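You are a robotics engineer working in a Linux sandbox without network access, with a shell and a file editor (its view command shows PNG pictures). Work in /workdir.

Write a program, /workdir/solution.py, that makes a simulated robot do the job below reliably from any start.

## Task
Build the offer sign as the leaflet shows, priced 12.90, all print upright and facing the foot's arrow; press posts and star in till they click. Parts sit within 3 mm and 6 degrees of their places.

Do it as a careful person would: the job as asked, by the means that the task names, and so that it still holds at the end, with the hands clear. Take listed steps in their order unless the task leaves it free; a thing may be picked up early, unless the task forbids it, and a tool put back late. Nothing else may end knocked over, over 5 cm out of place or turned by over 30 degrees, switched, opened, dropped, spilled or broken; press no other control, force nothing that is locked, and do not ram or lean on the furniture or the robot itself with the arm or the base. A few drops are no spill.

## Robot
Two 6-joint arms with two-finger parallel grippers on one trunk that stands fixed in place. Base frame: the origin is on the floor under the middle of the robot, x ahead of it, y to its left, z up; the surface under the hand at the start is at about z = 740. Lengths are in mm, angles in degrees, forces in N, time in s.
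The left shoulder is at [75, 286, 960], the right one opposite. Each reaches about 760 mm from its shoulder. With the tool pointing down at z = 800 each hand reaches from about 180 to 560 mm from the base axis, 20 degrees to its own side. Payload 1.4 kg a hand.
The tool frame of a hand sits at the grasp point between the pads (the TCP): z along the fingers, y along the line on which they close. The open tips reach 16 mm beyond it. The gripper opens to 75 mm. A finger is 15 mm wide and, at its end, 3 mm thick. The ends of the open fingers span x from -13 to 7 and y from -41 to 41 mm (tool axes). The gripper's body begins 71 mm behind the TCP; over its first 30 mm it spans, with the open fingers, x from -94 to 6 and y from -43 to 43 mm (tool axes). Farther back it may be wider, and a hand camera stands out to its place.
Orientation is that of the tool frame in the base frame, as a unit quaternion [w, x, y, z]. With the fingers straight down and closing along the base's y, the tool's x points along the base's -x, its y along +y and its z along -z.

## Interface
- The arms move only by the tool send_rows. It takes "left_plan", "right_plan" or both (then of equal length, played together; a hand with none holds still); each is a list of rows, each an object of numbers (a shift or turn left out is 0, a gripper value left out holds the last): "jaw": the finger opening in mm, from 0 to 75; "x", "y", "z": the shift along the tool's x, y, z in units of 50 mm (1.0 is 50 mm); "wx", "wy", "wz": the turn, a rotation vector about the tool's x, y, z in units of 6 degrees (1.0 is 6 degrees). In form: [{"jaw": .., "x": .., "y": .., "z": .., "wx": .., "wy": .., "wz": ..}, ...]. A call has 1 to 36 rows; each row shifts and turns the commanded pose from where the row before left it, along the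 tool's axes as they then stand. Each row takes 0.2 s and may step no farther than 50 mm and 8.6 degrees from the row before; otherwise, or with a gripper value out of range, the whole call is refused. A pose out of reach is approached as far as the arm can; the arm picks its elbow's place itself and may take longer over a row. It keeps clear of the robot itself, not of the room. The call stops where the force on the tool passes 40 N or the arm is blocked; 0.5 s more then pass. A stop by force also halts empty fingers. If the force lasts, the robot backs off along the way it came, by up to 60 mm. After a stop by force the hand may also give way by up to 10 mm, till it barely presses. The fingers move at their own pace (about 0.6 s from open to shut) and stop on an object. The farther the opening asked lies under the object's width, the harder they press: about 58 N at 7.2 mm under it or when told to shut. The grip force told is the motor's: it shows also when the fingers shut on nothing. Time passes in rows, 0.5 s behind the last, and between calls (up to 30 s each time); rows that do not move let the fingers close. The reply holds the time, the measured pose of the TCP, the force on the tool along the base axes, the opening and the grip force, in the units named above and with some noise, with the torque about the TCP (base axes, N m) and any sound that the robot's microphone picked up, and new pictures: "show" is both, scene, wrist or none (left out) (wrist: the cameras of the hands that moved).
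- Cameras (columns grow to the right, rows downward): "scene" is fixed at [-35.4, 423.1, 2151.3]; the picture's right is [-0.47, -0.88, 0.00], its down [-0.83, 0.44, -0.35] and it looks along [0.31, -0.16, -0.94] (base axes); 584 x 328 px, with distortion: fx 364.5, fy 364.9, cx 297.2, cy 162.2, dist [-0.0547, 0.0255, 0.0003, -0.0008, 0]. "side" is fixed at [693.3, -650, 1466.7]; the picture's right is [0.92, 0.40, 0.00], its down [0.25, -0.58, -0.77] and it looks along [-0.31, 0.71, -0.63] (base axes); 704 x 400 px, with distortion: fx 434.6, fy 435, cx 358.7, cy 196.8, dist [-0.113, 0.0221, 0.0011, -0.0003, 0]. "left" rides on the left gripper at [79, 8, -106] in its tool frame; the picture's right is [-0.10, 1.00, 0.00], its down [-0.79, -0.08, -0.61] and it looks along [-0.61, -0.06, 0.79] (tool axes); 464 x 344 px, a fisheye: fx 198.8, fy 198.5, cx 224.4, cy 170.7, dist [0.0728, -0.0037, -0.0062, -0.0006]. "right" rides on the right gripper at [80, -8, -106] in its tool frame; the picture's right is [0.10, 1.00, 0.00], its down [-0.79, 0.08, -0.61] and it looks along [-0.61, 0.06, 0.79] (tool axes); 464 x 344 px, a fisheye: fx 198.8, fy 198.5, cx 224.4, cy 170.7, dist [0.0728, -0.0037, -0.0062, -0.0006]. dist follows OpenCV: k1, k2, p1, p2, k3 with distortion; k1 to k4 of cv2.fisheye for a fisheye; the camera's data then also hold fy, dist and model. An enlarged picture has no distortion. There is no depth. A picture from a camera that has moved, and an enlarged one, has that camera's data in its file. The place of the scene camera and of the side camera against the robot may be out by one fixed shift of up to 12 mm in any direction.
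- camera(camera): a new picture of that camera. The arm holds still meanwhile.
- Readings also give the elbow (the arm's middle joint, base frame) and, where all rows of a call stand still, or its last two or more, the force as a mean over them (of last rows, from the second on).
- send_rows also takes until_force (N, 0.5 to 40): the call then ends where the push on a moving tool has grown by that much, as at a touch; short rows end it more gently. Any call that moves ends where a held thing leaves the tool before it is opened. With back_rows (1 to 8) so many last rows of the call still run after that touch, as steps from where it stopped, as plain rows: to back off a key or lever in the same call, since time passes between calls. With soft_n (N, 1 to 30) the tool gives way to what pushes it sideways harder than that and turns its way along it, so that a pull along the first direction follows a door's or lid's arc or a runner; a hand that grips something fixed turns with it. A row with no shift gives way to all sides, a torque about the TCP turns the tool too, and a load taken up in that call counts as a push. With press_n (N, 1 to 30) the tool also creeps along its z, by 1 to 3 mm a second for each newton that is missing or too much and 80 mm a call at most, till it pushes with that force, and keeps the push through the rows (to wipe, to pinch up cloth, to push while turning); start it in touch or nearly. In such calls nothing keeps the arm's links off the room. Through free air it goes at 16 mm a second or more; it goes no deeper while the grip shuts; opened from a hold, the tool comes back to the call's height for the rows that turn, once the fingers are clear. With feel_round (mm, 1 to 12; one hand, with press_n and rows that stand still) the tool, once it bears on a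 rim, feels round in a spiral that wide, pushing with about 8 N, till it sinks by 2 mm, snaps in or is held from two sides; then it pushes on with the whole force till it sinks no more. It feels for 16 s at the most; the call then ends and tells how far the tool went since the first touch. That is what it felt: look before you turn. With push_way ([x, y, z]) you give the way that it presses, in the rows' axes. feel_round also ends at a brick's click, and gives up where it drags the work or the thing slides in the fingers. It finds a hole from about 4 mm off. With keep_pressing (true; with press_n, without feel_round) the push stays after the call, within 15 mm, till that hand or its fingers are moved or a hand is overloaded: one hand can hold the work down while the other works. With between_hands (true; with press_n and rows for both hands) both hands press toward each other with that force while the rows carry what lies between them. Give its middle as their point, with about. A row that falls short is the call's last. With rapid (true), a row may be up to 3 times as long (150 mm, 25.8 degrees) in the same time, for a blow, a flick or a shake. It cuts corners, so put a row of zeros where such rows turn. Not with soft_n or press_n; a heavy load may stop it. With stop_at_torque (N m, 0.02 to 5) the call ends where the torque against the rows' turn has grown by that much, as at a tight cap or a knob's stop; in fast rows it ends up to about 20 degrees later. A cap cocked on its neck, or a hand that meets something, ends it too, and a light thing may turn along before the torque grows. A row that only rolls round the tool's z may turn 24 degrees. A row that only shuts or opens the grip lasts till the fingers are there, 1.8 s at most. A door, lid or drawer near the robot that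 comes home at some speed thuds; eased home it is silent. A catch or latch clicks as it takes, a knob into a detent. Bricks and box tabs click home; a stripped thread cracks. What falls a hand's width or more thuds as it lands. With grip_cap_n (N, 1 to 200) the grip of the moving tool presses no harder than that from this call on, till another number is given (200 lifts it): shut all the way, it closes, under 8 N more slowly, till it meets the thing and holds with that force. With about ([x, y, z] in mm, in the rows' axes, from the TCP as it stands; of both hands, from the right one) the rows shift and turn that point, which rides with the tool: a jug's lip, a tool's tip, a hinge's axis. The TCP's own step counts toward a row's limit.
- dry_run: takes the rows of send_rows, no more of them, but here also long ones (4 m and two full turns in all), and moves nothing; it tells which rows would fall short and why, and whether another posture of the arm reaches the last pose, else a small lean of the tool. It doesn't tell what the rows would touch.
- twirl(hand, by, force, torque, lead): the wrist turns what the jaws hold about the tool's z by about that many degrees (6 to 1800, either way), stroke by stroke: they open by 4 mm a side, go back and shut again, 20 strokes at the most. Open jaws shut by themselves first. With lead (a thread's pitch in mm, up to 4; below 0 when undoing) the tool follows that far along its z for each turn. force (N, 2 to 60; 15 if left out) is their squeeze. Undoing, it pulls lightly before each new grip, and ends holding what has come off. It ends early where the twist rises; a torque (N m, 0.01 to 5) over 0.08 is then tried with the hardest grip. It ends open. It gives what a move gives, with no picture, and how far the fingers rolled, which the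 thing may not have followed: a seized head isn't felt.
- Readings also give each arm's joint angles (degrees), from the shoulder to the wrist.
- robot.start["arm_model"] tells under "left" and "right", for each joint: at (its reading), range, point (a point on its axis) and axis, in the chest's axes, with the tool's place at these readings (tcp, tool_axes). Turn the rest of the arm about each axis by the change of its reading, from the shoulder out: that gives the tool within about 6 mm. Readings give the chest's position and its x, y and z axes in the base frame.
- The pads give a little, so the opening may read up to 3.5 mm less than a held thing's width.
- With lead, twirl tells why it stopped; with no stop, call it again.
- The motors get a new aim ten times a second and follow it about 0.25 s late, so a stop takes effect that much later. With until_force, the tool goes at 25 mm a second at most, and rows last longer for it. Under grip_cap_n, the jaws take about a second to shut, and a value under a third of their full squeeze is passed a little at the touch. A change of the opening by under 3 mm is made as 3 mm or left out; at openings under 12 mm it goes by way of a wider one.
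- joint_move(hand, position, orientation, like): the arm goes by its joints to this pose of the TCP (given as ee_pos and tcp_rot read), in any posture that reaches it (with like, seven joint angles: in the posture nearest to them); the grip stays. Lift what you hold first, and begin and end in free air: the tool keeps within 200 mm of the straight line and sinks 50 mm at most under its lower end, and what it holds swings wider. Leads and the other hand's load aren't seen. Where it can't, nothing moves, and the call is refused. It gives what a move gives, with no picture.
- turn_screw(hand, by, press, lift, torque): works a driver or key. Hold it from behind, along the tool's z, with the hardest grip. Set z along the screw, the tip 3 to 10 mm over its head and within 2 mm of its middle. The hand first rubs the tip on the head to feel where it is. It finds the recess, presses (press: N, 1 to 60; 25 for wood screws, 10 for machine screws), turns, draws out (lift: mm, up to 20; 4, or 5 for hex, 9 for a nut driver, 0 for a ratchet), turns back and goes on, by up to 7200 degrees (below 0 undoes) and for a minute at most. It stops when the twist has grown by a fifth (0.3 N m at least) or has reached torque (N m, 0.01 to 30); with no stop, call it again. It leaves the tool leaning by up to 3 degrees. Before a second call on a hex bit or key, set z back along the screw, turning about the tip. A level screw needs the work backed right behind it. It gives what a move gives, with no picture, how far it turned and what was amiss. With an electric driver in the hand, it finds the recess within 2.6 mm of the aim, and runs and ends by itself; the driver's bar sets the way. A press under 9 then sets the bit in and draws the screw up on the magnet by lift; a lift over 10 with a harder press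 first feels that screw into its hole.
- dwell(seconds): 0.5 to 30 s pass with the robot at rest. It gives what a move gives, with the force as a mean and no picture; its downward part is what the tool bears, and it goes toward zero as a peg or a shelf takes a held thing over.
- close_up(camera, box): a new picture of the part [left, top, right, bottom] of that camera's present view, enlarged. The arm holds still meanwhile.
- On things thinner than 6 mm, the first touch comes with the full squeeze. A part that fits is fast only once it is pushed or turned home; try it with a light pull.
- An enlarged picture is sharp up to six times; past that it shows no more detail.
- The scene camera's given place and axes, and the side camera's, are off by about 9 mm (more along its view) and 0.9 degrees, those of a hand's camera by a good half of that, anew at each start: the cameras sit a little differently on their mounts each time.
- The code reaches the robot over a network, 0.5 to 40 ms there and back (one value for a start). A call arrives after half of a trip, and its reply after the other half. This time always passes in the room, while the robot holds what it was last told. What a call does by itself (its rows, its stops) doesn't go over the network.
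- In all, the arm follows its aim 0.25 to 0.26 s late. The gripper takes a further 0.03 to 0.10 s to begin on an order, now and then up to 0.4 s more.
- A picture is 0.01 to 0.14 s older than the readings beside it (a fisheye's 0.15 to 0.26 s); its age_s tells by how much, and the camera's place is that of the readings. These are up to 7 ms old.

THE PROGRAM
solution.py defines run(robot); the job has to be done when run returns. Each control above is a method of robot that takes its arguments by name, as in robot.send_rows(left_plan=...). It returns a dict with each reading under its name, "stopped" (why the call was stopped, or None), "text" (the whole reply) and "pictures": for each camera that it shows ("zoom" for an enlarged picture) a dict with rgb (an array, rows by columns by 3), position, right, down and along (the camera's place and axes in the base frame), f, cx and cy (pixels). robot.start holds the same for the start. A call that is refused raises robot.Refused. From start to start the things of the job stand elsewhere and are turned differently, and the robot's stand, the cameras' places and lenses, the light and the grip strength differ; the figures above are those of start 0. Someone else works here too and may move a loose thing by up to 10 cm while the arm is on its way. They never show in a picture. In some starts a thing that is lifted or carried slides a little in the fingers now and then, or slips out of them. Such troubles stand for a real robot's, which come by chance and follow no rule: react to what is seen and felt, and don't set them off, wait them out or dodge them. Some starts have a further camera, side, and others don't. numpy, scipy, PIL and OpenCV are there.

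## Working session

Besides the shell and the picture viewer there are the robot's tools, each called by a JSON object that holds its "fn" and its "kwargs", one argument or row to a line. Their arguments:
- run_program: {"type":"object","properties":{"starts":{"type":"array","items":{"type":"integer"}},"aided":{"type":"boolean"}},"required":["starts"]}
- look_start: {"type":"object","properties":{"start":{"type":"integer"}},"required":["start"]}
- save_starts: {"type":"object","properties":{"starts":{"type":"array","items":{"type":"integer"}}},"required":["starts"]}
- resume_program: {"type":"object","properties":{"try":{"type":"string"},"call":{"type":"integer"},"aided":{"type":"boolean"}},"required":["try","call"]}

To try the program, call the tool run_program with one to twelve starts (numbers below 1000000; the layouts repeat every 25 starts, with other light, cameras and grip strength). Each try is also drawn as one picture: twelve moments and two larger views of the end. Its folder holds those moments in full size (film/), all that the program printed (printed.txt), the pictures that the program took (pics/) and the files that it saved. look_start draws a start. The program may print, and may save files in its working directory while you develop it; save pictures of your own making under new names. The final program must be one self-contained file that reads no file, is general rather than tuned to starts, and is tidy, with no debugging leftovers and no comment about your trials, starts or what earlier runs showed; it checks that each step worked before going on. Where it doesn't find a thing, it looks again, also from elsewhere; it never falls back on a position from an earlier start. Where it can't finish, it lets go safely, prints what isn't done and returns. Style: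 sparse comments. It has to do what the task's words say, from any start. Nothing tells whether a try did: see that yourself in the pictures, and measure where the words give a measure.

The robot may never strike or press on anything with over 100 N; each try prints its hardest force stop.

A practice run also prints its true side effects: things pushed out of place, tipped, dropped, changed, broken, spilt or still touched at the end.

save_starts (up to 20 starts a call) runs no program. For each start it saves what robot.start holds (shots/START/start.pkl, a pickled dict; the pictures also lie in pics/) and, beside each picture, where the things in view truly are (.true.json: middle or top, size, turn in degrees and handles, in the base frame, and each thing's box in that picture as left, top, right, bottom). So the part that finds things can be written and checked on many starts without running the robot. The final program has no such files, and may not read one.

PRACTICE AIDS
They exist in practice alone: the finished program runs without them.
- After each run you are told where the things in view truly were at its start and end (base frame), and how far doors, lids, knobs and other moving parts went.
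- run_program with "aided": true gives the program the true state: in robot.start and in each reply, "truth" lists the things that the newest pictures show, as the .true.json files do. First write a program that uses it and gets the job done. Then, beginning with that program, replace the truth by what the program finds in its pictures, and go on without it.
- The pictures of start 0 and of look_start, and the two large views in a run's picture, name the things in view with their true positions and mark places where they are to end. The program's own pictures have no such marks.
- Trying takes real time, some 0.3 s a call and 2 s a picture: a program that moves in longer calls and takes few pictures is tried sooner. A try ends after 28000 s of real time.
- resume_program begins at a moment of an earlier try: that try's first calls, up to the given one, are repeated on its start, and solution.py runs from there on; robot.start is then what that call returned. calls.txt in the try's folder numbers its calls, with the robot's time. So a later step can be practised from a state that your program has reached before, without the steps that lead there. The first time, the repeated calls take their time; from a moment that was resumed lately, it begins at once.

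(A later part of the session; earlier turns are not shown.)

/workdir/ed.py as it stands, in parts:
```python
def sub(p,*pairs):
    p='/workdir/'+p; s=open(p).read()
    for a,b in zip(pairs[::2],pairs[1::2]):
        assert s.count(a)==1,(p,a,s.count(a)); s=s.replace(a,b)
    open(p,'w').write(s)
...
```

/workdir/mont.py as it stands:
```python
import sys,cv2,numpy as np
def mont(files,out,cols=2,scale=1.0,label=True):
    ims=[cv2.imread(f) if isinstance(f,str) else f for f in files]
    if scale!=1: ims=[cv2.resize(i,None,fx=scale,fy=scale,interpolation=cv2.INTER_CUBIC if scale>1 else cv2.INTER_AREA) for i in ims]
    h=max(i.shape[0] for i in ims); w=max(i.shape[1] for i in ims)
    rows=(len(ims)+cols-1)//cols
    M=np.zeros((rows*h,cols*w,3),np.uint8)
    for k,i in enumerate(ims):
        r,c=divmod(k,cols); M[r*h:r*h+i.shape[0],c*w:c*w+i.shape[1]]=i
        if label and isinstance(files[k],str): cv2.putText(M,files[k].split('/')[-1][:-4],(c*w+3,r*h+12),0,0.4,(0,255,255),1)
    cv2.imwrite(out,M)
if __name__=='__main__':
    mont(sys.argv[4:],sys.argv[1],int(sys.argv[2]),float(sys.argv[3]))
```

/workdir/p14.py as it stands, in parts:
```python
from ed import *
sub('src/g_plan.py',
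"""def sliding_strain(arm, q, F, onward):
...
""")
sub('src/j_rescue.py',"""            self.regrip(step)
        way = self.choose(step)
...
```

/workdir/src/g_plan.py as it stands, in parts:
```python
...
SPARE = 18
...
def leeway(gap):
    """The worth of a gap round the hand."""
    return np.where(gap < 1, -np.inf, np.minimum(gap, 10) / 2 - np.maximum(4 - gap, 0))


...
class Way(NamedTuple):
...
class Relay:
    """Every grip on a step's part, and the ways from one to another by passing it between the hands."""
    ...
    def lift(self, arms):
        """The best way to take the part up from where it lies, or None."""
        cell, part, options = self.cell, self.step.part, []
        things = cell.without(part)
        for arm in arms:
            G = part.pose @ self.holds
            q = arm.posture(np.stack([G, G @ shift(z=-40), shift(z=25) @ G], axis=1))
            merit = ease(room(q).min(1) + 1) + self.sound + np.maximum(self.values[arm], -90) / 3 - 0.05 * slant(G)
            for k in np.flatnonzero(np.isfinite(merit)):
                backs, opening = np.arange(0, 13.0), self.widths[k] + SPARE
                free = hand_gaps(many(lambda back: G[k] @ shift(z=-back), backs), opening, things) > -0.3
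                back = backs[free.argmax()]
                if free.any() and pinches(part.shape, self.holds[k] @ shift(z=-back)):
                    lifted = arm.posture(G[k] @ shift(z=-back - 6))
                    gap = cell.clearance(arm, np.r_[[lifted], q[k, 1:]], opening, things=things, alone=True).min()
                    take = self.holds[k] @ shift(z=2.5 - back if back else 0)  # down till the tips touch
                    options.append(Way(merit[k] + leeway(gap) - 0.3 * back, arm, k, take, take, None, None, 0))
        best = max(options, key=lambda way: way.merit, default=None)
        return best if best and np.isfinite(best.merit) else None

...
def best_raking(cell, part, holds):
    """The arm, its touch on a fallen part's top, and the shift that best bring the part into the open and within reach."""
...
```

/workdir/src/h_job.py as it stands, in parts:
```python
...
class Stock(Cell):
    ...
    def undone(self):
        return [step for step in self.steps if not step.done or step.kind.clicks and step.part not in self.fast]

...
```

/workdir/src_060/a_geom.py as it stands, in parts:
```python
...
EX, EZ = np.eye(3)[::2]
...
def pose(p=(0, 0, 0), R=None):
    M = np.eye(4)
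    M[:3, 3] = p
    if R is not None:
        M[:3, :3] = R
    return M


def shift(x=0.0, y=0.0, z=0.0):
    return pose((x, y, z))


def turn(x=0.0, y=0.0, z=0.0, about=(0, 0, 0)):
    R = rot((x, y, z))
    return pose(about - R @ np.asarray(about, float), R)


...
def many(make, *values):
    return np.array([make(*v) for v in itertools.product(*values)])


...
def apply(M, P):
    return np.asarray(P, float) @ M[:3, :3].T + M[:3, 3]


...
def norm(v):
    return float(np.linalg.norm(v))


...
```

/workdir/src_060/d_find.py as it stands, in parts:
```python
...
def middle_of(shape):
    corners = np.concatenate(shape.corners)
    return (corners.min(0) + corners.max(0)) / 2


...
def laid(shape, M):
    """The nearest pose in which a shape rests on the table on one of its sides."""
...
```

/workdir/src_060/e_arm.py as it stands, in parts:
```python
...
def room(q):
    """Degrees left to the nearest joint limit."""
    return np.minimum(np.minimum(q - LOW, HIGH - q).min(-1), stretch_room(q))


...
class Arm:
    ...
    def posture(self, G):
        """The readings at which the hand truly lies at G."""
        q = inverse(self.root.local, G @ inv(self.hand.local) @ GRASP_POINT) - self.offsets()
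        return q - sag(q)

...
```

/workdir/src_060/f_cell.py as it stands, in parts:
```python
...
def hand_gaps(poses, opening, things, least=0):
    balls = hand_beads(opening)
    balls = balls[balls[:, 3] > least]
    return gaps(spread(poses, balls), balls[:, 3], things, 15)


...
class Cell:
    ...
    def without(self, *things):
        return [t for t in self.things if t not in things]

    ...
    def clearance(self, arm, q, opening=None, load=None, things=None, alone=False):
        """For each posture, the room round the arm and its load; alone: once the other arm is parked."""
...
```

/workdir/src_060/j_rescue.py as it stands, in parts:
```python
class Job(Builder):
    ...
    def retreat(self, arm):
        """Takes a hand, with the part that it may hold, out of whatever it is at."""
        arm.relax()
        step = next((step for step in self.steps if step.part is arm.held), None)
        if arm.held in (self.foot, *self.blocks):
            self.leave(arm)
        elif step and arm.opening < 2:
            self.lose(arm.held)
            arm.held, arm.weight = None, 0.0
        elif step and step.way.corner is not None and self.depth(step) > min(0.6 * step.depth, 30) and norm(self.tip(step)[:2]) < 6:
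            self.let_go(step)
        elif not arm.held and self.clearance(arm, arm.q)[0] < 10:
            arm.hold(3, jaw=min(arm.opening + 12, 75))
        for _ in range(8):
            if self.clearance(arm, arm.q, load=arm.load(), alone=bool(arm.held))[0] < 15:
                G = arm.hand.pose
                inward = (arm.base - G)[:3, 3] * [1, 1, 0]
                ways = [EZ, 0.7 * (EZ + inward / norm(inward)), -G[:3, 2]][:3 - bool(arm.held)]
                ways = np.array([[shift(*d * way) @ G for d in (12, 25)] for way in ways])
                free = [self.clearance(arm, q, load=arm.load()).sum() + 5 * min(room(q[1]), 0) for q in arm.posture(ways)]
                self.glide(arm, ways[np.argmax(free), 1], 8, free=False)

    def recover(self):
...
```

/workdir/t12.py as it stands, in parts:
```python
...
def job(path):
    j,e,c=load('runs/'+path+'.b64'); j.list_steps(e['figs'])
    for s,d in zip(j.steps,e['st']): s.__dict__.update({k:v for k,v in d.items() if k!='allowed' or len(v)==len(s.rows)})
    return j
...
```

```bash
cd /workdir; awk '/DROP star/{f=1} f' runs/064_start316/log.txt | grep -v "fit#.*\(tour\|stock\)\|guesses" | cut -c1-190 | head -90
```

```text
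[1063 1985s] DROP star [536.1 167.4 933.3]
[1064 1986s]    ! send_rows None ['heard: thud']
[1066 1989s] TROUBLE dropped on purpose 
[1106 2063s] hunt star 0.62 place -0.80
[1120 2092s]   which way [19.9] [0]
[1120 2092s]   fit#281 found d2.6 star 38/38
[1120 2092s] found 0.65 0.38 [366.6 123.7 749.7] up [ 0.3 -9.9 -1.6] true [[365.0, 124.0, 749.0]]
[1120 2092s] == lift right 68 m5 tilt 6
[1121 2094s] TROUBLE the right arm found no free way 
[1128 2122s] == lift right 68 m5 tilt 6
[1132 2146s]   fit#287 near d6.1 names 52/52 foot 77/77 post 80/80 pricc 33/33 star 76/76
[1134 2148s]   fit#288 close d4.3 foot 73/73 post 84/84 star 68/68
[1140 2156s] grasp miss [-0.3  0.2 -3.5  0.   0.  -0. ]
[1141 2157s] shut 29.4 [-0.6 -4.6 -3.4  1.3 -0.2 -0.1]
[1143 2161s] lifted 29.4
[1144 2161s]   fit#289 held_lost d0.0 post 83/83 star 6/6
[1144 2161s]   fit#290 held_lost d0.0 post 84/84 star 12/12
[1144 2161s] TROUBLE the star is not where it was 
[1150 2172s]    glide miss right [ 4.4  6.4 -5.9] want [53.9 57.  48.6 71.3  1.1  2.6] q [53.9 57.7 48.6 69.2  1.   2.5] lead [ 0.1 -1.4  0.3  1.8  0.   0.2] bias [0.  0.  0.1 0.1 0.1 0.1]
[1153 2179s]    glide miss right [ 9.7 13.5 -6. ] want [53.8 51.1 46.3 78.2  1.   2.4] q [53.8 51.9 45.9 74.5  1.   2.3] lead [ 0.3 -1.6  0.8  3.2  0.1  0.4] bias [0.  0.  0.1 0.1 0.1 0.1]
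[1155 2183s]    glide miss right [ 7.4  9.9 -3.3] want [53.8 47.2 44.7 80.7  0.9  2.4] q [53.8 47.8 44.5 78.   0.9  2.2] lead [ 0.3 -1.2  0.7  2.2  0.2  0.5] bias [0.  0.  0.1 0.1 0.1 0.1]
[1161 2191s]   holds right 68 off 4.9 direct -inf value -1
[1161 2191s] == pass left 32 m-4
[1164 2198s]   fit#294 offer_lost d0.0 star 2/2
[1164 2198s]   fit#295 offer d2.2 star 36/31
[1164 2198s] in hand [-0.1  7.3  8.1  1.7 -1.  -0.5]
[1167 2205s]   fit#296 near d3.0 leaf 35/34 slatb 86/86 names 52/52 heads 72/72 tile 49/49 tile 51/51 tile 46/46 post 65/65 foot 71/70 pricc 34/34 star 46/46
[1169 2207s]   fit#297 close d4.1 leaf 52/52 star 76/76
[1174 2213s] grasp miss [ 0.5  0.2  1.  -0.   0.  -0.4]
[1175 2214s] shut 4.4 [ 0.4  1.1  1.2 -0.1  0.1  0.4]
[1182 2220s]   fit#298 passed d3.0 leaf 72/72 star 60/56
[1182 2220s] in hand [ 2.1 -1.1 -2.5 -0.7 -2.   0.1]
[1182 2220s]   holds left 32 off 3.3 direct -inf value -24
[1182 2220s] == pass right 57 m21
[1188 2240s]   fit#300 offer d1.6 star 58/58
[1188 2240s] in hand [ 1.5 -1.6 -3.4 -1.1 -2.   0.1]
[1191 2247s]   fit#301 near d2.3 tileb 62/62 tile 62/62 tile 55/55 postb 74/74 foot 48/48 star 69/69
[1193 2249s]   fit#302 close d2.4 tileb 74/74 tile 78/78 postb 73/73 star 69/69
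[1196 2252s] grasp miss [ 0.   0.1 -0.   0.4  0.   0.1]
[1197 2254s] shut 28.9 [-0.   0.1  0.1  0.4  0.   0.1]
[1203 2259s]   fit#303 passed d3.3 star 49/49 tileb 80/80 tile 70/70
[1203 2259s] in hand [-0.2 -2.3  0.1 -3.   0.  -0.2]
[1203 2259s]   holds right 57 off 3.6 direct -inf value 1
[1203 2259s] == pass left 25 m19
[1209 2277s]   fit#305 offer d2.5 names 63/63 heads 73/73 tile 42/42 tile 56/56 tile 61/61 top  2/2 foot 70/70 post 70/69 pricc 38/29 star 60/58
[1209 2277s] in hand [-0.2 -0.2  0.1 -0.5  0.  -0.2]
[1213 2290s]   fit#306 near d3.1 leaf 70/70 names 81/81 heads 80/80 tileb 64/64 tile 38/38 tile 46/45 tile 52/52 tile 21/21 tile 37/37 postb 85/85 post 55/55 top  1/1 foot 49/49 post 64/64 p
[1215 2294s]   fit#307 close d4.5 names 78/78 heads 59/59 tileb 63/63 tile 45/28 tile 44/44 post 70/70 foot 38/36 pricc 30/30 star 51/51
[1222 2302s] grasp miss [-1.2 -2.5  1.3  0.4  0.   1. ]
[1223 2303s] shut 4.4 [-1.2 -1.6  1.4  0.2 -0.1  0.6]
[1229 2309s]   fit#308 passed d4.4 names 73/73 heads 79/79 tileb 73/73 tile 44/31 tile 44/44 post 70/70 top  5/5 foot 39/39 pricc 39/32 star 52/52 tile 45/41 tile 66/66 post 69/69
[1229 2309s] in hand [ 0.1  0.3 -1.   0.2  0.2  0.5]
[1229 2309s]   holds left 25 off 1.2 direct 24 value 24
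[1229 2309s] == star left m24 x0 z52 yaw180 p60 r0 s0 [-1. -1.]
[1235 2327s]   fit#310 hover_lost d0.0 postb 71/65 top  23/23 star 7/7 leaf 65/63 slatb 73/73 heads 82/82 tile 52/52 tile 70/70
[1235 2327s]   fit#312 hover d2.4 postb 73/63 top  23/23 star 51/50 leaf 68/65 slatb 73/71 heads 79/79 tile 56/56 tile 71/71
[1235 2327s] in hand [-2.2  0.1 -3.6 -0.1 -0.1  0.4]
[1242 2344s]   fit#314 mouth d4.5 postb 72/72 post 74/74 top  8/8 pricc 74/73 star 45/45 slatb 69/69 heads 82/82 tile 43/33 tile 58/58 tile 54/54
[1242 2344s] hover 6 seen [-0.9 -0.1 -1.3] at [-4.6 -2.5 -6.8] hand [-1.7  0.1 -2.9 -0.2 -0.1  0.4]
[1243 2346s]   guide -3 1 1 0 0 0 1.5 [-9.5 -2.  12.5] [12.  -6.9  0.2]
[1248 2351s]   fit#316 hover_lost d0.0 postb 54/33 top  27/27 star 7/7 leaf 31/31 slatb 62/62 heads 83/83 tile 59/59 tile 63/63
[1248 2351s]   fit#318 hover d3.2 postb 59/33 top  24/24 star 46/46 leaf 25/25 slatb 78/78 heads 87/87 tile 71/71 tile 63/63
[1248 2351s] in hand [-1.5  0.1 -0.4 -0.3 -0.5  0.3]
[1253 2365s]   fit#320 mouth d6.9 postb 43/26 top  27/14 star 47/47 slatb 73/69 heads 90/90 tile 52/41 tile 62/62 tile 42/42
[1253 2365s] hover 6 seen [ 0.1 -0.8 -0.9] at [-3.9 -3.7 -7.5] hand [-2.4  0.2 -0.1 -0.3 -0.8  0.3]
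[1254 2368s]   guide -3 1 1 0 0 0 1.5 [-9.9 -2.3  8.1] [12.  -6.5  0. ]
[1259 2372s]   fit#322 hover_lost d0.0 postb 53/27 post 75/75 top  9/9 pricc 44/44 star 8/8 leaf 33/33 slatb 63/63 heads 88/88 tile 67/67 tile 70/67
[1259 2372s]   fit#324 hover_lost d0.0 postb 70/60 post 59/59 top  7/7 pricc 40/40 star 17/17 leaf 39/39 slatb 50/43 heads 86/86 tile 71/71 tile 64/64
[1259 2372s] TROUBLE the star is not where it was 
[1271 2403s] == star left m24 x0 z52 yaw180 p60 r0 s0 [-1. -1.]
[1277 2416s]   fit#329 hover_lost d0.0 postb 74/71 top  16/16 star 25/24 leaf 49/49 slatb 79/79 heads 71/71 post 39/39
[1277 2416s]   fit#331 hover d3.8 postb 50/27 top  26/18 star 62/62 leaf 54/54 slatb 83/83 heads 71/71 post 44/44
[1277 2416s] in hand [-5.8  0.4 -2.6 -0.1 -0.2  0.2]
[1286 2434s]   fit#333 mouth d6.9 postb 44/25 top  33/14 star 49/49 leaf 0/0 slatb 87/87 heads 89/89 tile 49/40 tile 79/79
[1286 2434s] hover 6 seen [-2.2 -1.  -2.4] at [-7.4 -3.4 -8.1] hand [-4.4  0.4 -1.1 -0.2 -0.2  0.2]
[1294 2440s]   fit#335 mouth d7.9 postb 43/26 top  25/15 star 44/38 leaf 2/2 slatb 81/81 heads 88/88 tile 48/44 tile 73/73
[1294 2440s] hover 6 seen [-0.6 -1.7 -0.3] at [-4.3 -4.3 -6.4] hand [-4.2  0.4 -1.  -0.2 -0.3  0.2]
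[1303 2446s]   fit#337 mouth d3.6 postb 42/24 post 71/71 top  7/7 pricc 61/61 star 43/39 leaf 3/3 slatb 75/75 heads 87/87 tile 45/45 tile 69/69
[1303 2446s] hover 6 seen [-0.1 -0.2 -0.7] at [-4.4 -2.1 -5.9] hand [-3.8  0.4 -0.8 -0.2 -0.2  0.3]
[1304 2448s]   guide -3 1 1 0 0 0 1.5 [-7.8 -1.8 11.8] [11.9 -6.2  0. ]
[1305 2451s]   guide -6 0 1 0 1 1 2 [-1.8 10.6 18.5] [10.8 -6.4  1.3]
[1310 2455s]   fit#339 hover_lost d0.0 heads 38/38 tile 29/29 tile 63/63 postb 57/31 post 61/61 top  4/4 pricc 36/36 star 8/8 leaf 8/8 slatb 71/71
[1310 2455s]   fit#341 hover_lost d0.0 heads 38/38 tile 36/36 tile 60/60 postb 78/75 post 63/63 top  4/4 pricc 35/35 star 17/14 leaf 43/41 slatb 57/57
[1310 2455s] TROUBLE the star is not where it was 
[1322 2486s] == star left m24 x0 z52 yaw180 p60 r0 s0 [-1. -1.]
[1328 2499s]   fit#346 hover_lost d0.0 postb 78/70 post 58/58 top  13/13 pricc 72/72 star 10/10 leaf 43/40 slatb 68/68 heads 67/67 tile 35/35
[1328 2499s]   fit#348 hover d3.4 postb 56/37 post 61/61 top  18/18 pricc 73/73 star 65/65 leaf 44/44 slatb 76/76 heads 44/44 tile 34/34
[1328 2499s] in hand [-12.3   0.4  -9.9  -0.2   6.4  -0. ]
[1337 2516s]   fit#350 mouth d7.1 postb 73/67 post 39/39 top  7/7 pricc 48/48 star 56/56 leaf 7/7 slatb 76/76 heads 88/88 tile 36/36 tile 70/70
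[1337 2516s] hover 6 seen [-0.7  1.1 -2.9] at [-5.2 -1.1 -8.1] hand [-11.4   0.3  -7.5  -0.2   6.3   0.1]
```

```bash
cd /workdir; awk '/DROP tile/{f=1} /== header/{f=0} f' runs/064_start318/log.txt | grep -v "fit#.*\(tour\)\|guesses\|guide\|hover\|mouth" | cut -c1-190 | head -50
```

```text
[413 808s] DROP tile [ 476.4 -205.9  889.6]
[416 812s] TROUBLE dropped on purpose 
[425 824s]   fit#94 stock d1.0 leaf 76/74 foot 76/72 slatb 54/38 heads 35/35 star 30/30 tileb 63/63 tile 68/68 tile 22/22 tile 49/49 tile 47/47 tile 62/62 postb 79/76 post 69/62 post 58/51 t
[456 886s] hunt tile 0.51 place -0.69
[470 915s]   which way [42.9 42.8 42.8 42.7] [0.  5.5 0.  9.4]
[470 915s]   fit#108 found d0.5 tile 73/55
[470 915s] found 0.71 0.73 [ 467.2 -242.8  764.2] up [ 0.1 10.   0. ] true [[466.0, -251.0, 764.0]]
[470 915s] == lift right 63 m1 tilt 0
[473 925s]   fit#111 near d2.4 tileb 93/93 tile 13/13 tile 58/58 tile 74/74
[474 927s]    glide miss right [ 0.8 -7.3 20.7] want [ 11.4  39.4  94.2  44.8   1.5 -83.8] q [ 11.1  37.1  93.2  47.8   3.3 -83.8] lead [ 0.7  3.1  1.4 -3.6 -2.4  0.2] bias [ 0.1  1.2  0.  -
[475 927s]   fit#112 close d3.2 tileb 54/54 tile 9/9 tile 73/73 tile 73/72
[479 932s]    glide miss right [ -0.2 -12.3  40.2] want [ 11.4  42.3  95.6  40.4   1.4 -83.7] q [ 11.5  38.   93.6  47.1   5.6 -83.7] lead [ 0.   6.   2.5 -8.2 -4.8  0.2] bias [ 0.1  1.2  0.
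[486 937s] grasp miss [ 15.5   3.6 -37.9   0.6   5.2  -0. ]
[487 938s] shut 0.0 [ 23.8  15.4 -37.5  -1.5   7.4   0.5]
[487 938s] TROUBLE the tile is not between the fingers 
[493 946s]    glide miss right [ 0.1  0.4 -9.8] want [ 11.   35.2  94.3  50.6   8.9 -83. ] q [ 11.1  36.6  94.5  49.5   9.  -82.9] lead [ 0.2 -0.8 -0.6  0.3 -0.1  0.2] bias [ 0.1  1.2  0.  -
[494 947s]    glide miss right [ 1.3  0.8 -9. ] want [ 11.   34.3  92.1  54.2   9.  -82.9] q [ 11.1  35.5  92.4  52.9   9.  -82.8] lead [ 0.2 -0.8 -0.6  0.5 -0.1  0.2] bias [ 0.1  1.2  0.  -
[499 956s]   fit#113 stock d0.8 leaf 76/74 foot 76/72 slatb 55/40 heads 33/32 star 30/30 tileb 64/63 tile 69/69 tile 23/23 tile 51/51 tile 47/47 tile 57/57 postb 79/76 post 68/60 post 61/54 
[499 956s] == lift right 63 m1 tilt 1
[502 965s]   fit#116 near d3.0 tileb 93/93 tile 13/13 tile 55/55 tile 68/68
[503 967s]    glide miss right [ 2.8 -9.4 19.2] want [ 11.7  39.6  93.9  44.9   1.8 -83.5] q [ 11.3  37.8  92.7  47.7   4.1 -83.7] lead [ 1.   3.2  1.7 -3.6 -3.6  0.7] bias [ 0.3  1.6  0.1 -
[504 967s]   fit#117 close d3.5 tileb 77/77 tile 14/14 tile 72/72 tile 70/67
[508 972s]    glide miss right [ -0.3 -11.   41.7] want [ 11.4  42.4  95.5  40.3   1.3 -83.8] q [ 11.3  37.8  93.5  47.1   4.7 -83.7] lead [ 0.3  6.7  2.5 -8.5 -5.7  0.3] bias [ 0.3  1.6  0.
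[515 976s] grasp miss [ 10.7   2.4 -41.1   0.6   3.4  -0.2]
[516 978s] shut 0.0 [ 11.8  12.2 -39.   -1.4   3.6  -0. ]
[516 978s] TROUBLE the tile is not between the fingers 
[522 985s]    glide miss right [ -2.3   5.4 -15.6] want [ 11.3  34.3  92.6  52.5   5.2 -83.3] q [ 11.4  36.1  93.1  51.1   3.5 -83.4] lead [ 0.2 -0.8 -0.8  0.4 -0.5 -0.1] bias [ 0.3  1.6  0.
[523 987s]    glide miss right [ -0.4   3.6 -13.2] want [ 11.4  33.9  90.6  55.8   3.5 -83.4] q [ 11.5  35.5  91.   54.4   2.5 -83.4] lead [ 0.1 -0.8 -0.8  0.5 -0.4 -0. ] bias [ 0.3  1.6  0.
[524 989s]    glide miss right [  1.3   3.7 -12.1] want [ 11.4  33.5  88.2  59.2   2.5 -83.4] q [ 11.5  35.2  88.2  58.    1.4 -83.4] lead [ 0.1 -0.9 -0.3  0.2 -0.3 -0. ] bias [ 0.3  1.6  0.
[529 997s]   fit#118 stock d0.7 leaf 76/74 foot 76/73 slatb 55/39 heads 33/33 star 30/30 tileb 65/62 tile 68/68 tile 26/26 tile 51/51 tile 47/47 tile 55/55 postb 80/78 post 70/63 post 60/53 
[560 1059s] hunt tile 0.55 place -0.69
[574 1088s]   which way [7.1 7.2 7.  7.1] [ 3.1  0.  14.2  0. ]
[574 1088s]   fit#132 found d0.9 tile 56/54
[574 1088s] found 0.70 0.56 [ 467.4 -242.1  764.1] up [-0.1 10.   0. ] true [[467.0, -250.0, 764.0]]
[574 1088s] == lift right 52 m2 tilt 0
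[578 1098s]   fit#135 near d2.1 tileb 91/91 tile 42/42 tile 5/5 tile 70/70 tile 66/66
[580 1100s]   fit#136 close d1.1 tile 38/38 tile 3/3 tile 66/66
[585 1105s] grasp miss [ 0.2  1.2 -2.5 -0.1  0.1  0.1]
[586 1111s] shut 41.1 [ 1.   2.7 -2.6 -0.5  0.3  0.1]
[588 1115s] lifted 41.1
[589 1115s]   fit#137 held_lost d0.0 tileb 37/37 tile 2/2 tile 22/22 tile 3/3
[589 1115s]   fit#138 held d7.1 tileb 38/38 tile 25/25 tile 78/78
[589 1115s] in hand [ 1.9 -3.6  1.2 -1.   0.9  0.2]
[595 1132s]   fit#139 show d3.1 tile 76/68
[595 1132s] in hand [ 2.  -3.4  1.2 -0.2  0.8 -0.1]
[597 1132s]   which way [66.3 27.7 27.7 27.7] [98.6  0.  18.1 16.4]
[597 1132s]   holds right 52 off 7.4 direct -inf value -4
[597 1132s] == pass left 41 m40
[603 1151s]   fit#141 offer d2.2 postb 80/80 post 78/78 tile 75/75
[603 1151s] in hand [ 2.1 -7.5  0.9 -0.8  0.8 -0.2]
```

```bash
cd /workdir; d=runs/064_start318; grep -n "== tile" $d/log.txt | cut -c1-120; python3 mont.py v/m.png 4 0.56 $d/o_09[4-6]_stock*.jpg $d/o_108*.jpg $d/o_111*.jpg $d/o_112*.jpg $d/o_135* $d/o_138*
```

```text
148:[296 616s] == tile right m27 x7 z58 yaw-0 p12 r0 s0 [-1.  1.]
170:[349 700s] == tile right m20 x0 z59 yaw180 p12 r0 s0 [1. 1.]
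192:[398 776s] == tile right m27 x7 z59 yaw180 p12 r0 s0 [1. 1.]
284:[618 1174s] == tile left m20 x7 z59 yaw180 p12 r0 s0 [1. 1.]
301:[660 1224s] == tile right m26 x7 z58 yaw180 p0 r0 s0 [-1.  1.]
```

View /workdir/v/m.png

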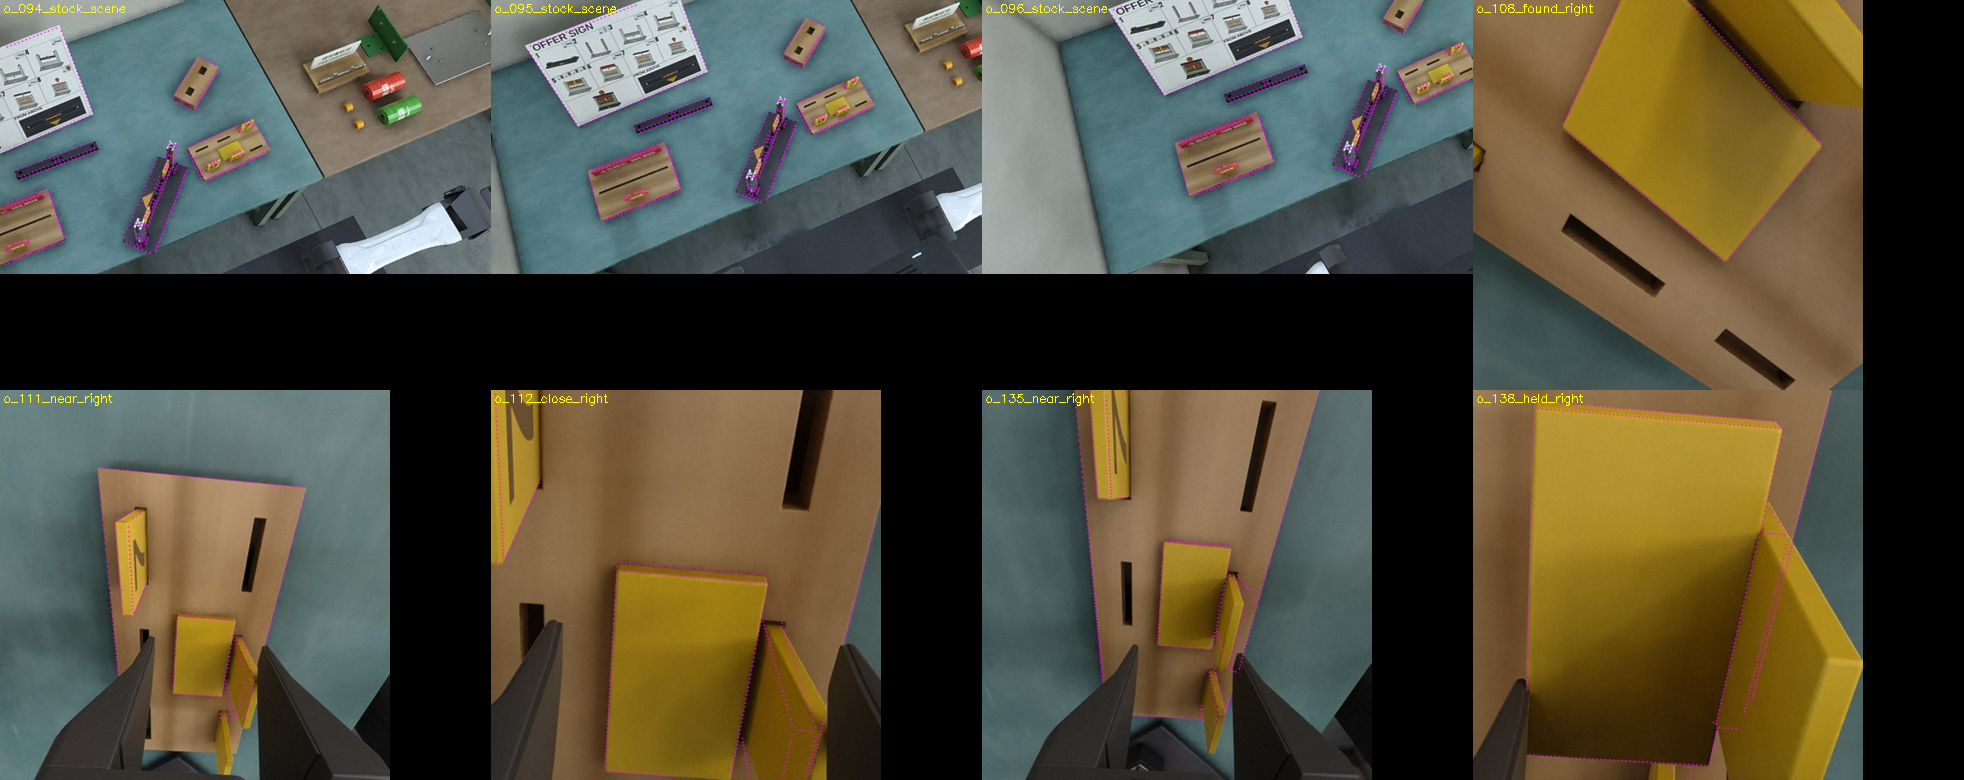

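```bash
cd /workdir; d=runs/064_start316; awk '/DROP star/{f=1} f' $d/log.txt | grep "stock\|tour" | cut -c1-200 | sed -n '1p;12,18p'; python3 mont.py v/m.png 3 0.7 $d/o_285_*.jpg $d/o_287*.jpg $d/o_288*.jpg $d/o_290*.jpg $d/o_292_* $d/o_295*; sed -n '1128,1162p' $d/calls.txt | cut -c1-100
```

```text
[1075 2001s]   fit#267 stock d2.4 leaf 86/79 slatb 74/58 tileb 62/54 tile 57/57 tile 67/67 postb 90/90 post 49/49 top  73/63 foot 69/69 post 53/53 pricc 10/10
[1117 2084s]   fit#280 tour d1.7 names 65/65 post 47/47 foot 73/73 post 68/68 pricc 43/43 star 23/23
[1128 2122s]   fit#284 stock d1.3 leaf 86/80 slatb 78/59 tileb 62/54 tile 59/59 tile 68/68 postb 90/90 post 52/52 top  74/64 foot 70/68 post 53/53 pricc 10/10 star 37/37
[1161 2191s]   fit#291 stock d0.8 leaf 86/81 slatb 80/70 tileb 62/53 tile 55/55 tile 66/66 postb 91/91 post 30/30 top  23/19 foot 51/50 post 52/52 pricc 14/14
[1271 2403s]   fit#326 stock d0.7 leaf 86/80 slatb 77/64 tileb 62/54 tile 58/58 tile 68/68 postb 90/90 post 34/34 top  24/19 foot 50/49 post 50/50 pricc 12/12 star 53/53
[1322 2486s]   fit#343 stock d0.7 leaf 86/81 slatb 78/65 tileb 62/54 tile 58/58 tile 67/67 postb 91/91 post 34/34 top  24/19 foot 49/48 post 51/51 pricc 13/13 star 49/49
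[1363 2558s]   fit#358 stock d0.6 leaf 87/81 slatb 78/65 tileb 62/54 tile 58/58 tile 67/67 postb 90/90 post 35/35 top  23/19 foot 50/49 post 50/50 pricc 13/13 star 48/48
1128 2122.2 s close_up
1129 2123.4 s joint_move
1130 2142.4 s send_rows
1131 2146.2 s send_rows
1132 2146.2 s close_up
1133 2147.9 s send_rows
1134 2148.0 s close_up
1135 2149.2 s send_rows
1136 2150.3 s send_rows
1137 2152.3 s send_rows
1138 2153.4 s send_rows
1139 2154.5 s send_rows
1140 2155.6 s send_rows
1141 2157.0 s send_rows
1142 2157.9 s send_rows
1143 2161.0 s send_rows
1144 2161.0 s close_up
1145 2164.6 s send_rows
1146 2165.5 s send_rows
1147 2166.7 s send_rows
1148 2167.6 s send_rows
1149 2169.3 s send_rows
1150 2172.1 s send_rows
1151 2174.1 s send_rows
1152 2176.2 s send_rows
1153 2178.6 s send_rows
1154 2180.7 s send_rows
1155 2182.8 s send_rows
1156 2184.6 s send_rows
1157 2185.3 s joint_move
1158 2190.6 s send_rows
1159 2190.6 s close_up
1160 2190.6 s close_up
1161 2190.7 s close_up
1162 2191.9 s joint_move
```

View /workdir/v/m.png

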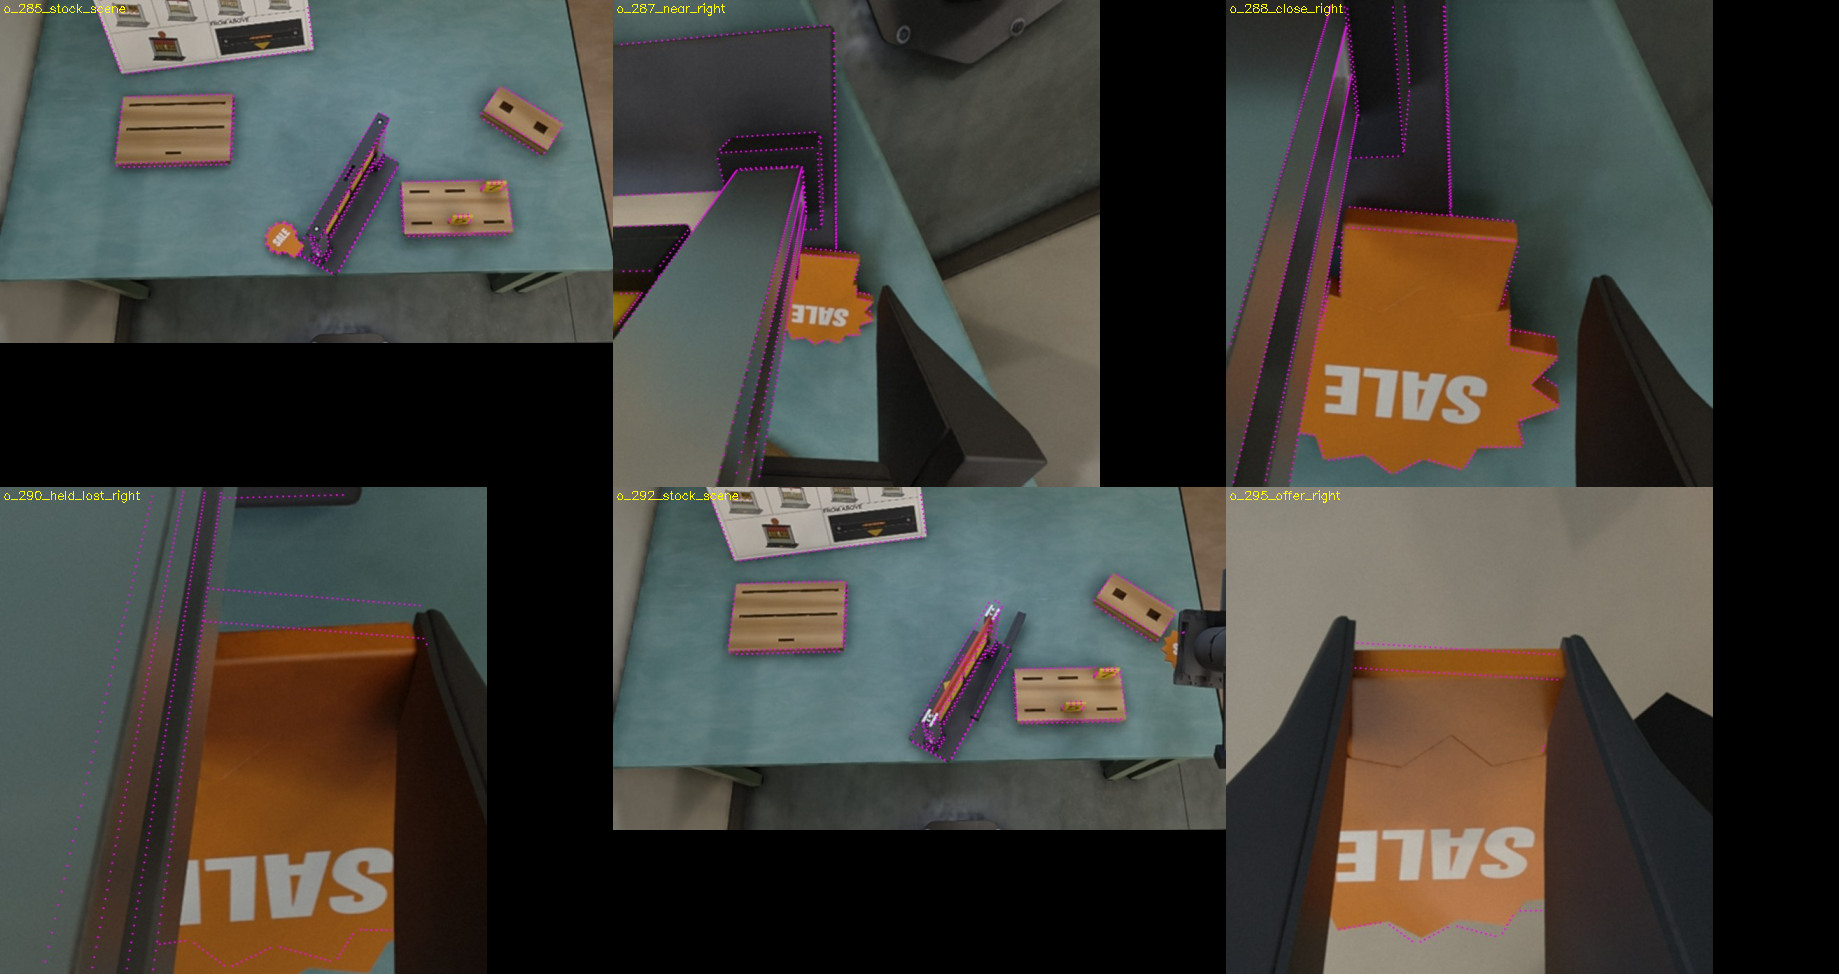

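```bash
cd /workdir; grep -n "def hand_beads" -B2 -A22 src/e_arm.py; sed -n '/def route/,/def viewpoints/p' src/f_cell.py; ls runs/064_start316/ck_*hull* runs/064_start318/ck_*hull*
```

```text
66-
67-@functools.lru_cache(64)
68:def hand_beads(opening):
69-    """Balls that fill the hand, in the tool's axes."""
70-    rows = [(14, -8, 1.8), (8, -12, 2.2), (1, -17, 2.8), (-7, -24, 3.5), (-16, -32, 5), (-27, -44, 7.5), (-40, -66, 10.5), (-54, -92, 13)]
71-    balls = [beads((-44, 0, -105), (-44, 0, -165), 31), beads((-82, 0, -100), (-82, 0, -115), 17),
72-             beads((0, 0, -118), (75, 0, -118), 9, 14), [(88, 4, -118, 19), (88, -4, -118, 19)]]
73-    for side in (1, -1):
74-        for z, back, r in rows:
75-            y = side * (opening / 2 + r + np.clip(-z / 9 - 1, 0, 3))
76-            balls.append(beads((5.5 - r, y, z), (back + r, y, z), r, max(1.5 * r, 5.5)))
77-        for y in np.linspace(6, max(opening / 2 + 10, 28), 3):
78-            balls.append(beads((-9, side * y, -77), (-79, side * y, -77), 17, 24))
79-    return np.concatenate(balls)
80-
81-
82-SHOULDER = beads((0, 0, 0), (0, 0, 90), 48)
83-LINK_BEADS = {1: beads((0, 0, 130), (0, 0, 264), 44), 2: beads((-45, 0, 20), (-60, 0, 245), 42),
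84-              3: np.array([(0, 0, 30, 45), (-45, 0, 45, 36), (-50, 0, 74, 38)], float)}
85-
86-
87-@functools.cache
88-def part_beads(shape):
89-    balls = []
90-    for middle, half in shape.boxes:
    def route(self, arm, goal, opening=None, margin=22):
        """Postures that lead to the goal clear of everything, or None."""
        def space(q):
            return np.minimum(self.clearance(arm, q, opening, arm.load()), np.maximum(self.over_table(arm, q) - 50, 12))

        def distance(a, b):
            return np.linalg.norm((a - b) * [7, 7, 5, 3, 3, 2], axis=-1)

        ends = np.array([arm.q, goal])
        tight = np.minimum(space(ends), margin) - 1.5
        if tight[1] < -6 or room(goal) < -5:
            log('   no route', tight, room(goal))
            return None

        def free(a, b):
            q = np.linspace(a, b, int(distance(a, b) / 14) + 2)
            return np.all(space(q) > np.minimum((tight[:, None] + margin / 150 * distance(q, ends[:, None])).min(0), margin))

        if free(*ends):
            return [goal]
        hands = arm.links(ends)[-1]
        raised = np.concatenate([arm.posture(shift(z=z) @ hands) for z in (30, 60, 100, 150)])
        for count in (150, 500):
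            mix = self.rng.uniform(0, 1, (count, 1))
            loose = ends[0] * mix + ends[1] * (1 - mix) + self.rng.normal([0, -14, -4, -8, 0, 0], [14, 18, 18, 22, 18, 18], (count, 6))
            loose = np.clip(loose, LOW, HIGH)
            nodes = np.r_[ends, raised[room(raised) > -1], loose[space(loose) > margin]]
            cost, checked = distance(nodes[:, None], nodes) + 30, set()
            for _ in range(count):
                previous = dijkstra(cost, indices=1, return_predecessors=True)[1]
                path = [0]
                while path[-1] not in (1, -9999):
                    path.append(previous[path[-1]])
                if path[-1] != 1:
                    break
                for a, b in zip(path, path[1:]):
                    if (a, b) not in checked and not free(nodes[a], nodes[b]):
                        cost[a, b] = cost[b, a] = 0
                        break
                    checked.add((a, b))
                else:
                    return list(nodes[path[1:]])
        return None

    def travel(self, arm, *goals, jaw=None):
        """Takes the arm to the first of these postures that it finds a way to."""
        arm.resync()
        for margin, goal in itertools.product((22, 10), goals):
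            path = self.route(arm, goal, max(jaw or 0, arm.opening), margin)
            if path:
                return arm.follow(path, jaw=jaw, rest=2)
        raise Trouble(f'the {arm.side} arm found no free way')

    def glide(self, arm, G, speed=14.0, **options):
        """Moves the hand straight to a pose."""
        here = arm.hand.pose
        count = int(norm(delta(here, G)) / 8) + 1
        arm.follow([arm.nearest(blend(here, G, t)) for t in np.arange(1, count + 1) / count], speed, **options)

    def settle(self, arm, G, tolerance=1.0, point=(0, 0, 0), tries=8):
        """Nudges the joints until a point of the hand lies where it does at G; tells how far off it stays."""
        for attempt in range(tries + 1):
            miss = norm((apply(G, point) - apply(arm.hand.pose, point)) * [1, 1, 0.6])
            change = arm.nearest(G) - arm.q
            if (miss < tolerance and np.abs(change[3:]).max() < 1.0) or attempt == tries:
                return miss
            hang = arm.hang(arm.q)
            lead = arm.lead() - hang
            slack = np.sign(change) * np.clip(0.7 * FRICTION - np.sign(change) * lead, 0, 1.2 * FRICTION)
            aim = arm.q + hang + np.clip(lead + 0.7 * change + slack * (np.abs(change) > 0.2), -2.5, 2.5)
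            arm.send([aim] * (3 if arm.q[2] < 50 else 1))  # stretched out, the arm is slow to come to rest

    def park(self, arm):
        goals = (LOADED_PARKS if arm.held else PARKS) * arm.mirror
        goals = [q for q in goals if self.clearance(arm, q, load=arm.load(), alone=True)[0] > 12]
        goals.sort(key=lambda q: -min(self.over_table(arm, q), 90))
        if not goals or np.abs(arm.q - goals[0]).max() > 5:
            self.travel(arm, *goals)

    def viewpoints(self, arm, points, ways, busy=None):
runs/064_start316/ck_0210_hull01.b64
runs/064_start316/ck_0227_hull02.b64
runs/064_start316/ck_0281_hull03.b64
runs/064_start316/ck_0296_hull04.b64
runs/064_start316/ck_0536_hull05.b64
runs/064_start316/ck_0550_hull06.b64
runs/064_start316/ck_0606_hull07.b64
runs/064_start316/ck_0620_hull08.b64
runs/064_start316/ck_1106_hull09.b64
runs/064_start316/ck_1120_hull10.b64
runs/064_start318/ck_0456_hull01.b64
runs/064_start318/ck_0470_hull02.b64
runs/064_start318/ck_0560_hull03.b64
runs/064_start318/ck_0574_hull04.b64
runs/064_start318/ck_0778_hull05.b64
runs/064_start318/ck_0793_hull06.b64
runs/064_start318/ck_0837_hull07.b64
runs/064_start318/ck_0851_hull08.b64
runs/064_start318/ck_1015_hull09.b64
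runs/064_start318/ck_1030_hull10.b64
```

```bash
cd /workdir; python3 - <<'EOF'
from ed import *
sub('src/g_plan.py',
"""                free = hand_gaps(many(lambda back: G[k] @ shift(z=-back), backs), opening, things) > -0.3
""","""                poses = many(lambda back: G[k] @ shift(z=-back), backs)
                free = np.min([hand_gaps(poses, opening - shut, things) for shut in (0, SPARE / 2, SPARE)], axis=0) > -0.3
""",
"""                    options.append(Way(merit[k] + leeway(gap) - 0.3 * back, arm, k, take, take, None, None, 0))
""","""                    overhead = hand_gaps(many(lambda z: shift(z=z) @ G[k], range(45, 170, 15)), opening, things).min() < 3
                    options.append(Way(merit[k] + leeway(gap) - 0.3 * back - 10 * overhead, arm, k, take, take, None, None, 0))
""")
sub('src/j_rescue.py',
"""[:3 - bool(arm.held)]
""","""[:3 - bool(arm.held)]
                here, higher = self.clearance(arm, arm.posture(np.array([G, shift(z=25) @ G])))
                if higher < min(here - 3, 8):  # something is overhead
                    ways += [apply(turn(z=yaw), (0.95, 0, 0.3)) for yaw in range(0, 360, 30)]
""")
EOF
cat > t30.py <<'EOF'
from t12 import *
log=print
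j=job('064_start318/ck_0470_hull02')
step=j.undone()[0]; part=step.part; print(part.name, part in j.things)
part.local=laid(part.shape,part.local); print(apply(part.pose,middle_of(part.shape)))
r=Relay(j,step); w=r.lift(j.arms); print(w and (w.merit,w.index,w.arm.side))
if w is None: best_raking(j,part,r.holds)
j=job('064_start316/ck_1120_hull10')
step=j.undone()[0]; part=step.part; print(part.name, apply(part.pose,middle_of(part.shape)))
r=Relay(j,step); w=r.lift(j.arms); print(w and (w.merit,w.index,w.arm.side))
arm=j.arms[1]
q0=np.array([53.9,68,55,60,1,2.6])
for z in (0,):
    G=shift(z=45)@part.pose@r.holds[68]
    for it in range(8):
        c=j.clearance(arm,arm.posture(G),30,things=j.without(part))[0]
        if c>=15: break
        inward = (arm.base - G)[:3, 3] * [1, 1, 0]
        ways = [EZ, 0.7 * (EZ + inward / norm(inward))]
        here, higher = j.clearance(arm, arm.posture(np.array([G, shift(z=25) @ G])),30,things=j.without(part))
        if higher < min(here - 3, 8): ways += [apply(turn(z=yaw), (0.95, 0, 0.3)) for yaw in range(0, 360, 30)]
        ways = np.array([[shift(*d * way) @ G for d in (12, 25)] for way in ways])
        free = [j.clearance(arm, q,30,things=j.without(part)).sum() + 5 * min(room(q[1]), 0) for q in arm.posture(ways)]
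        print(G[:3,3].round(),'here %.1f higher %.1f'%(here,higher),len(ways),np.argmax(free),np.round(free))
        G=ways[np.argmax(free),1]
    print('end',c,G[:3,3])
EOF
python3 t30.py
```

```text
tile True
[ 467.7  -243.53  742.5 ]
NoneTraceback (most recent call last):
  File "/workdir/t30.py", line 7, in <module>
    if w is None: best_raking(j,part,r.holds)
                  ~~~~~~~~~~~^^^^^^^^^^^^^^^^
  File "/workdir/src/g_plan.py", line 359, in best_raking
    raise Trouble(f'no hand can get at the {part.name}')
dev.Trouble: no hand can get at the tile
```

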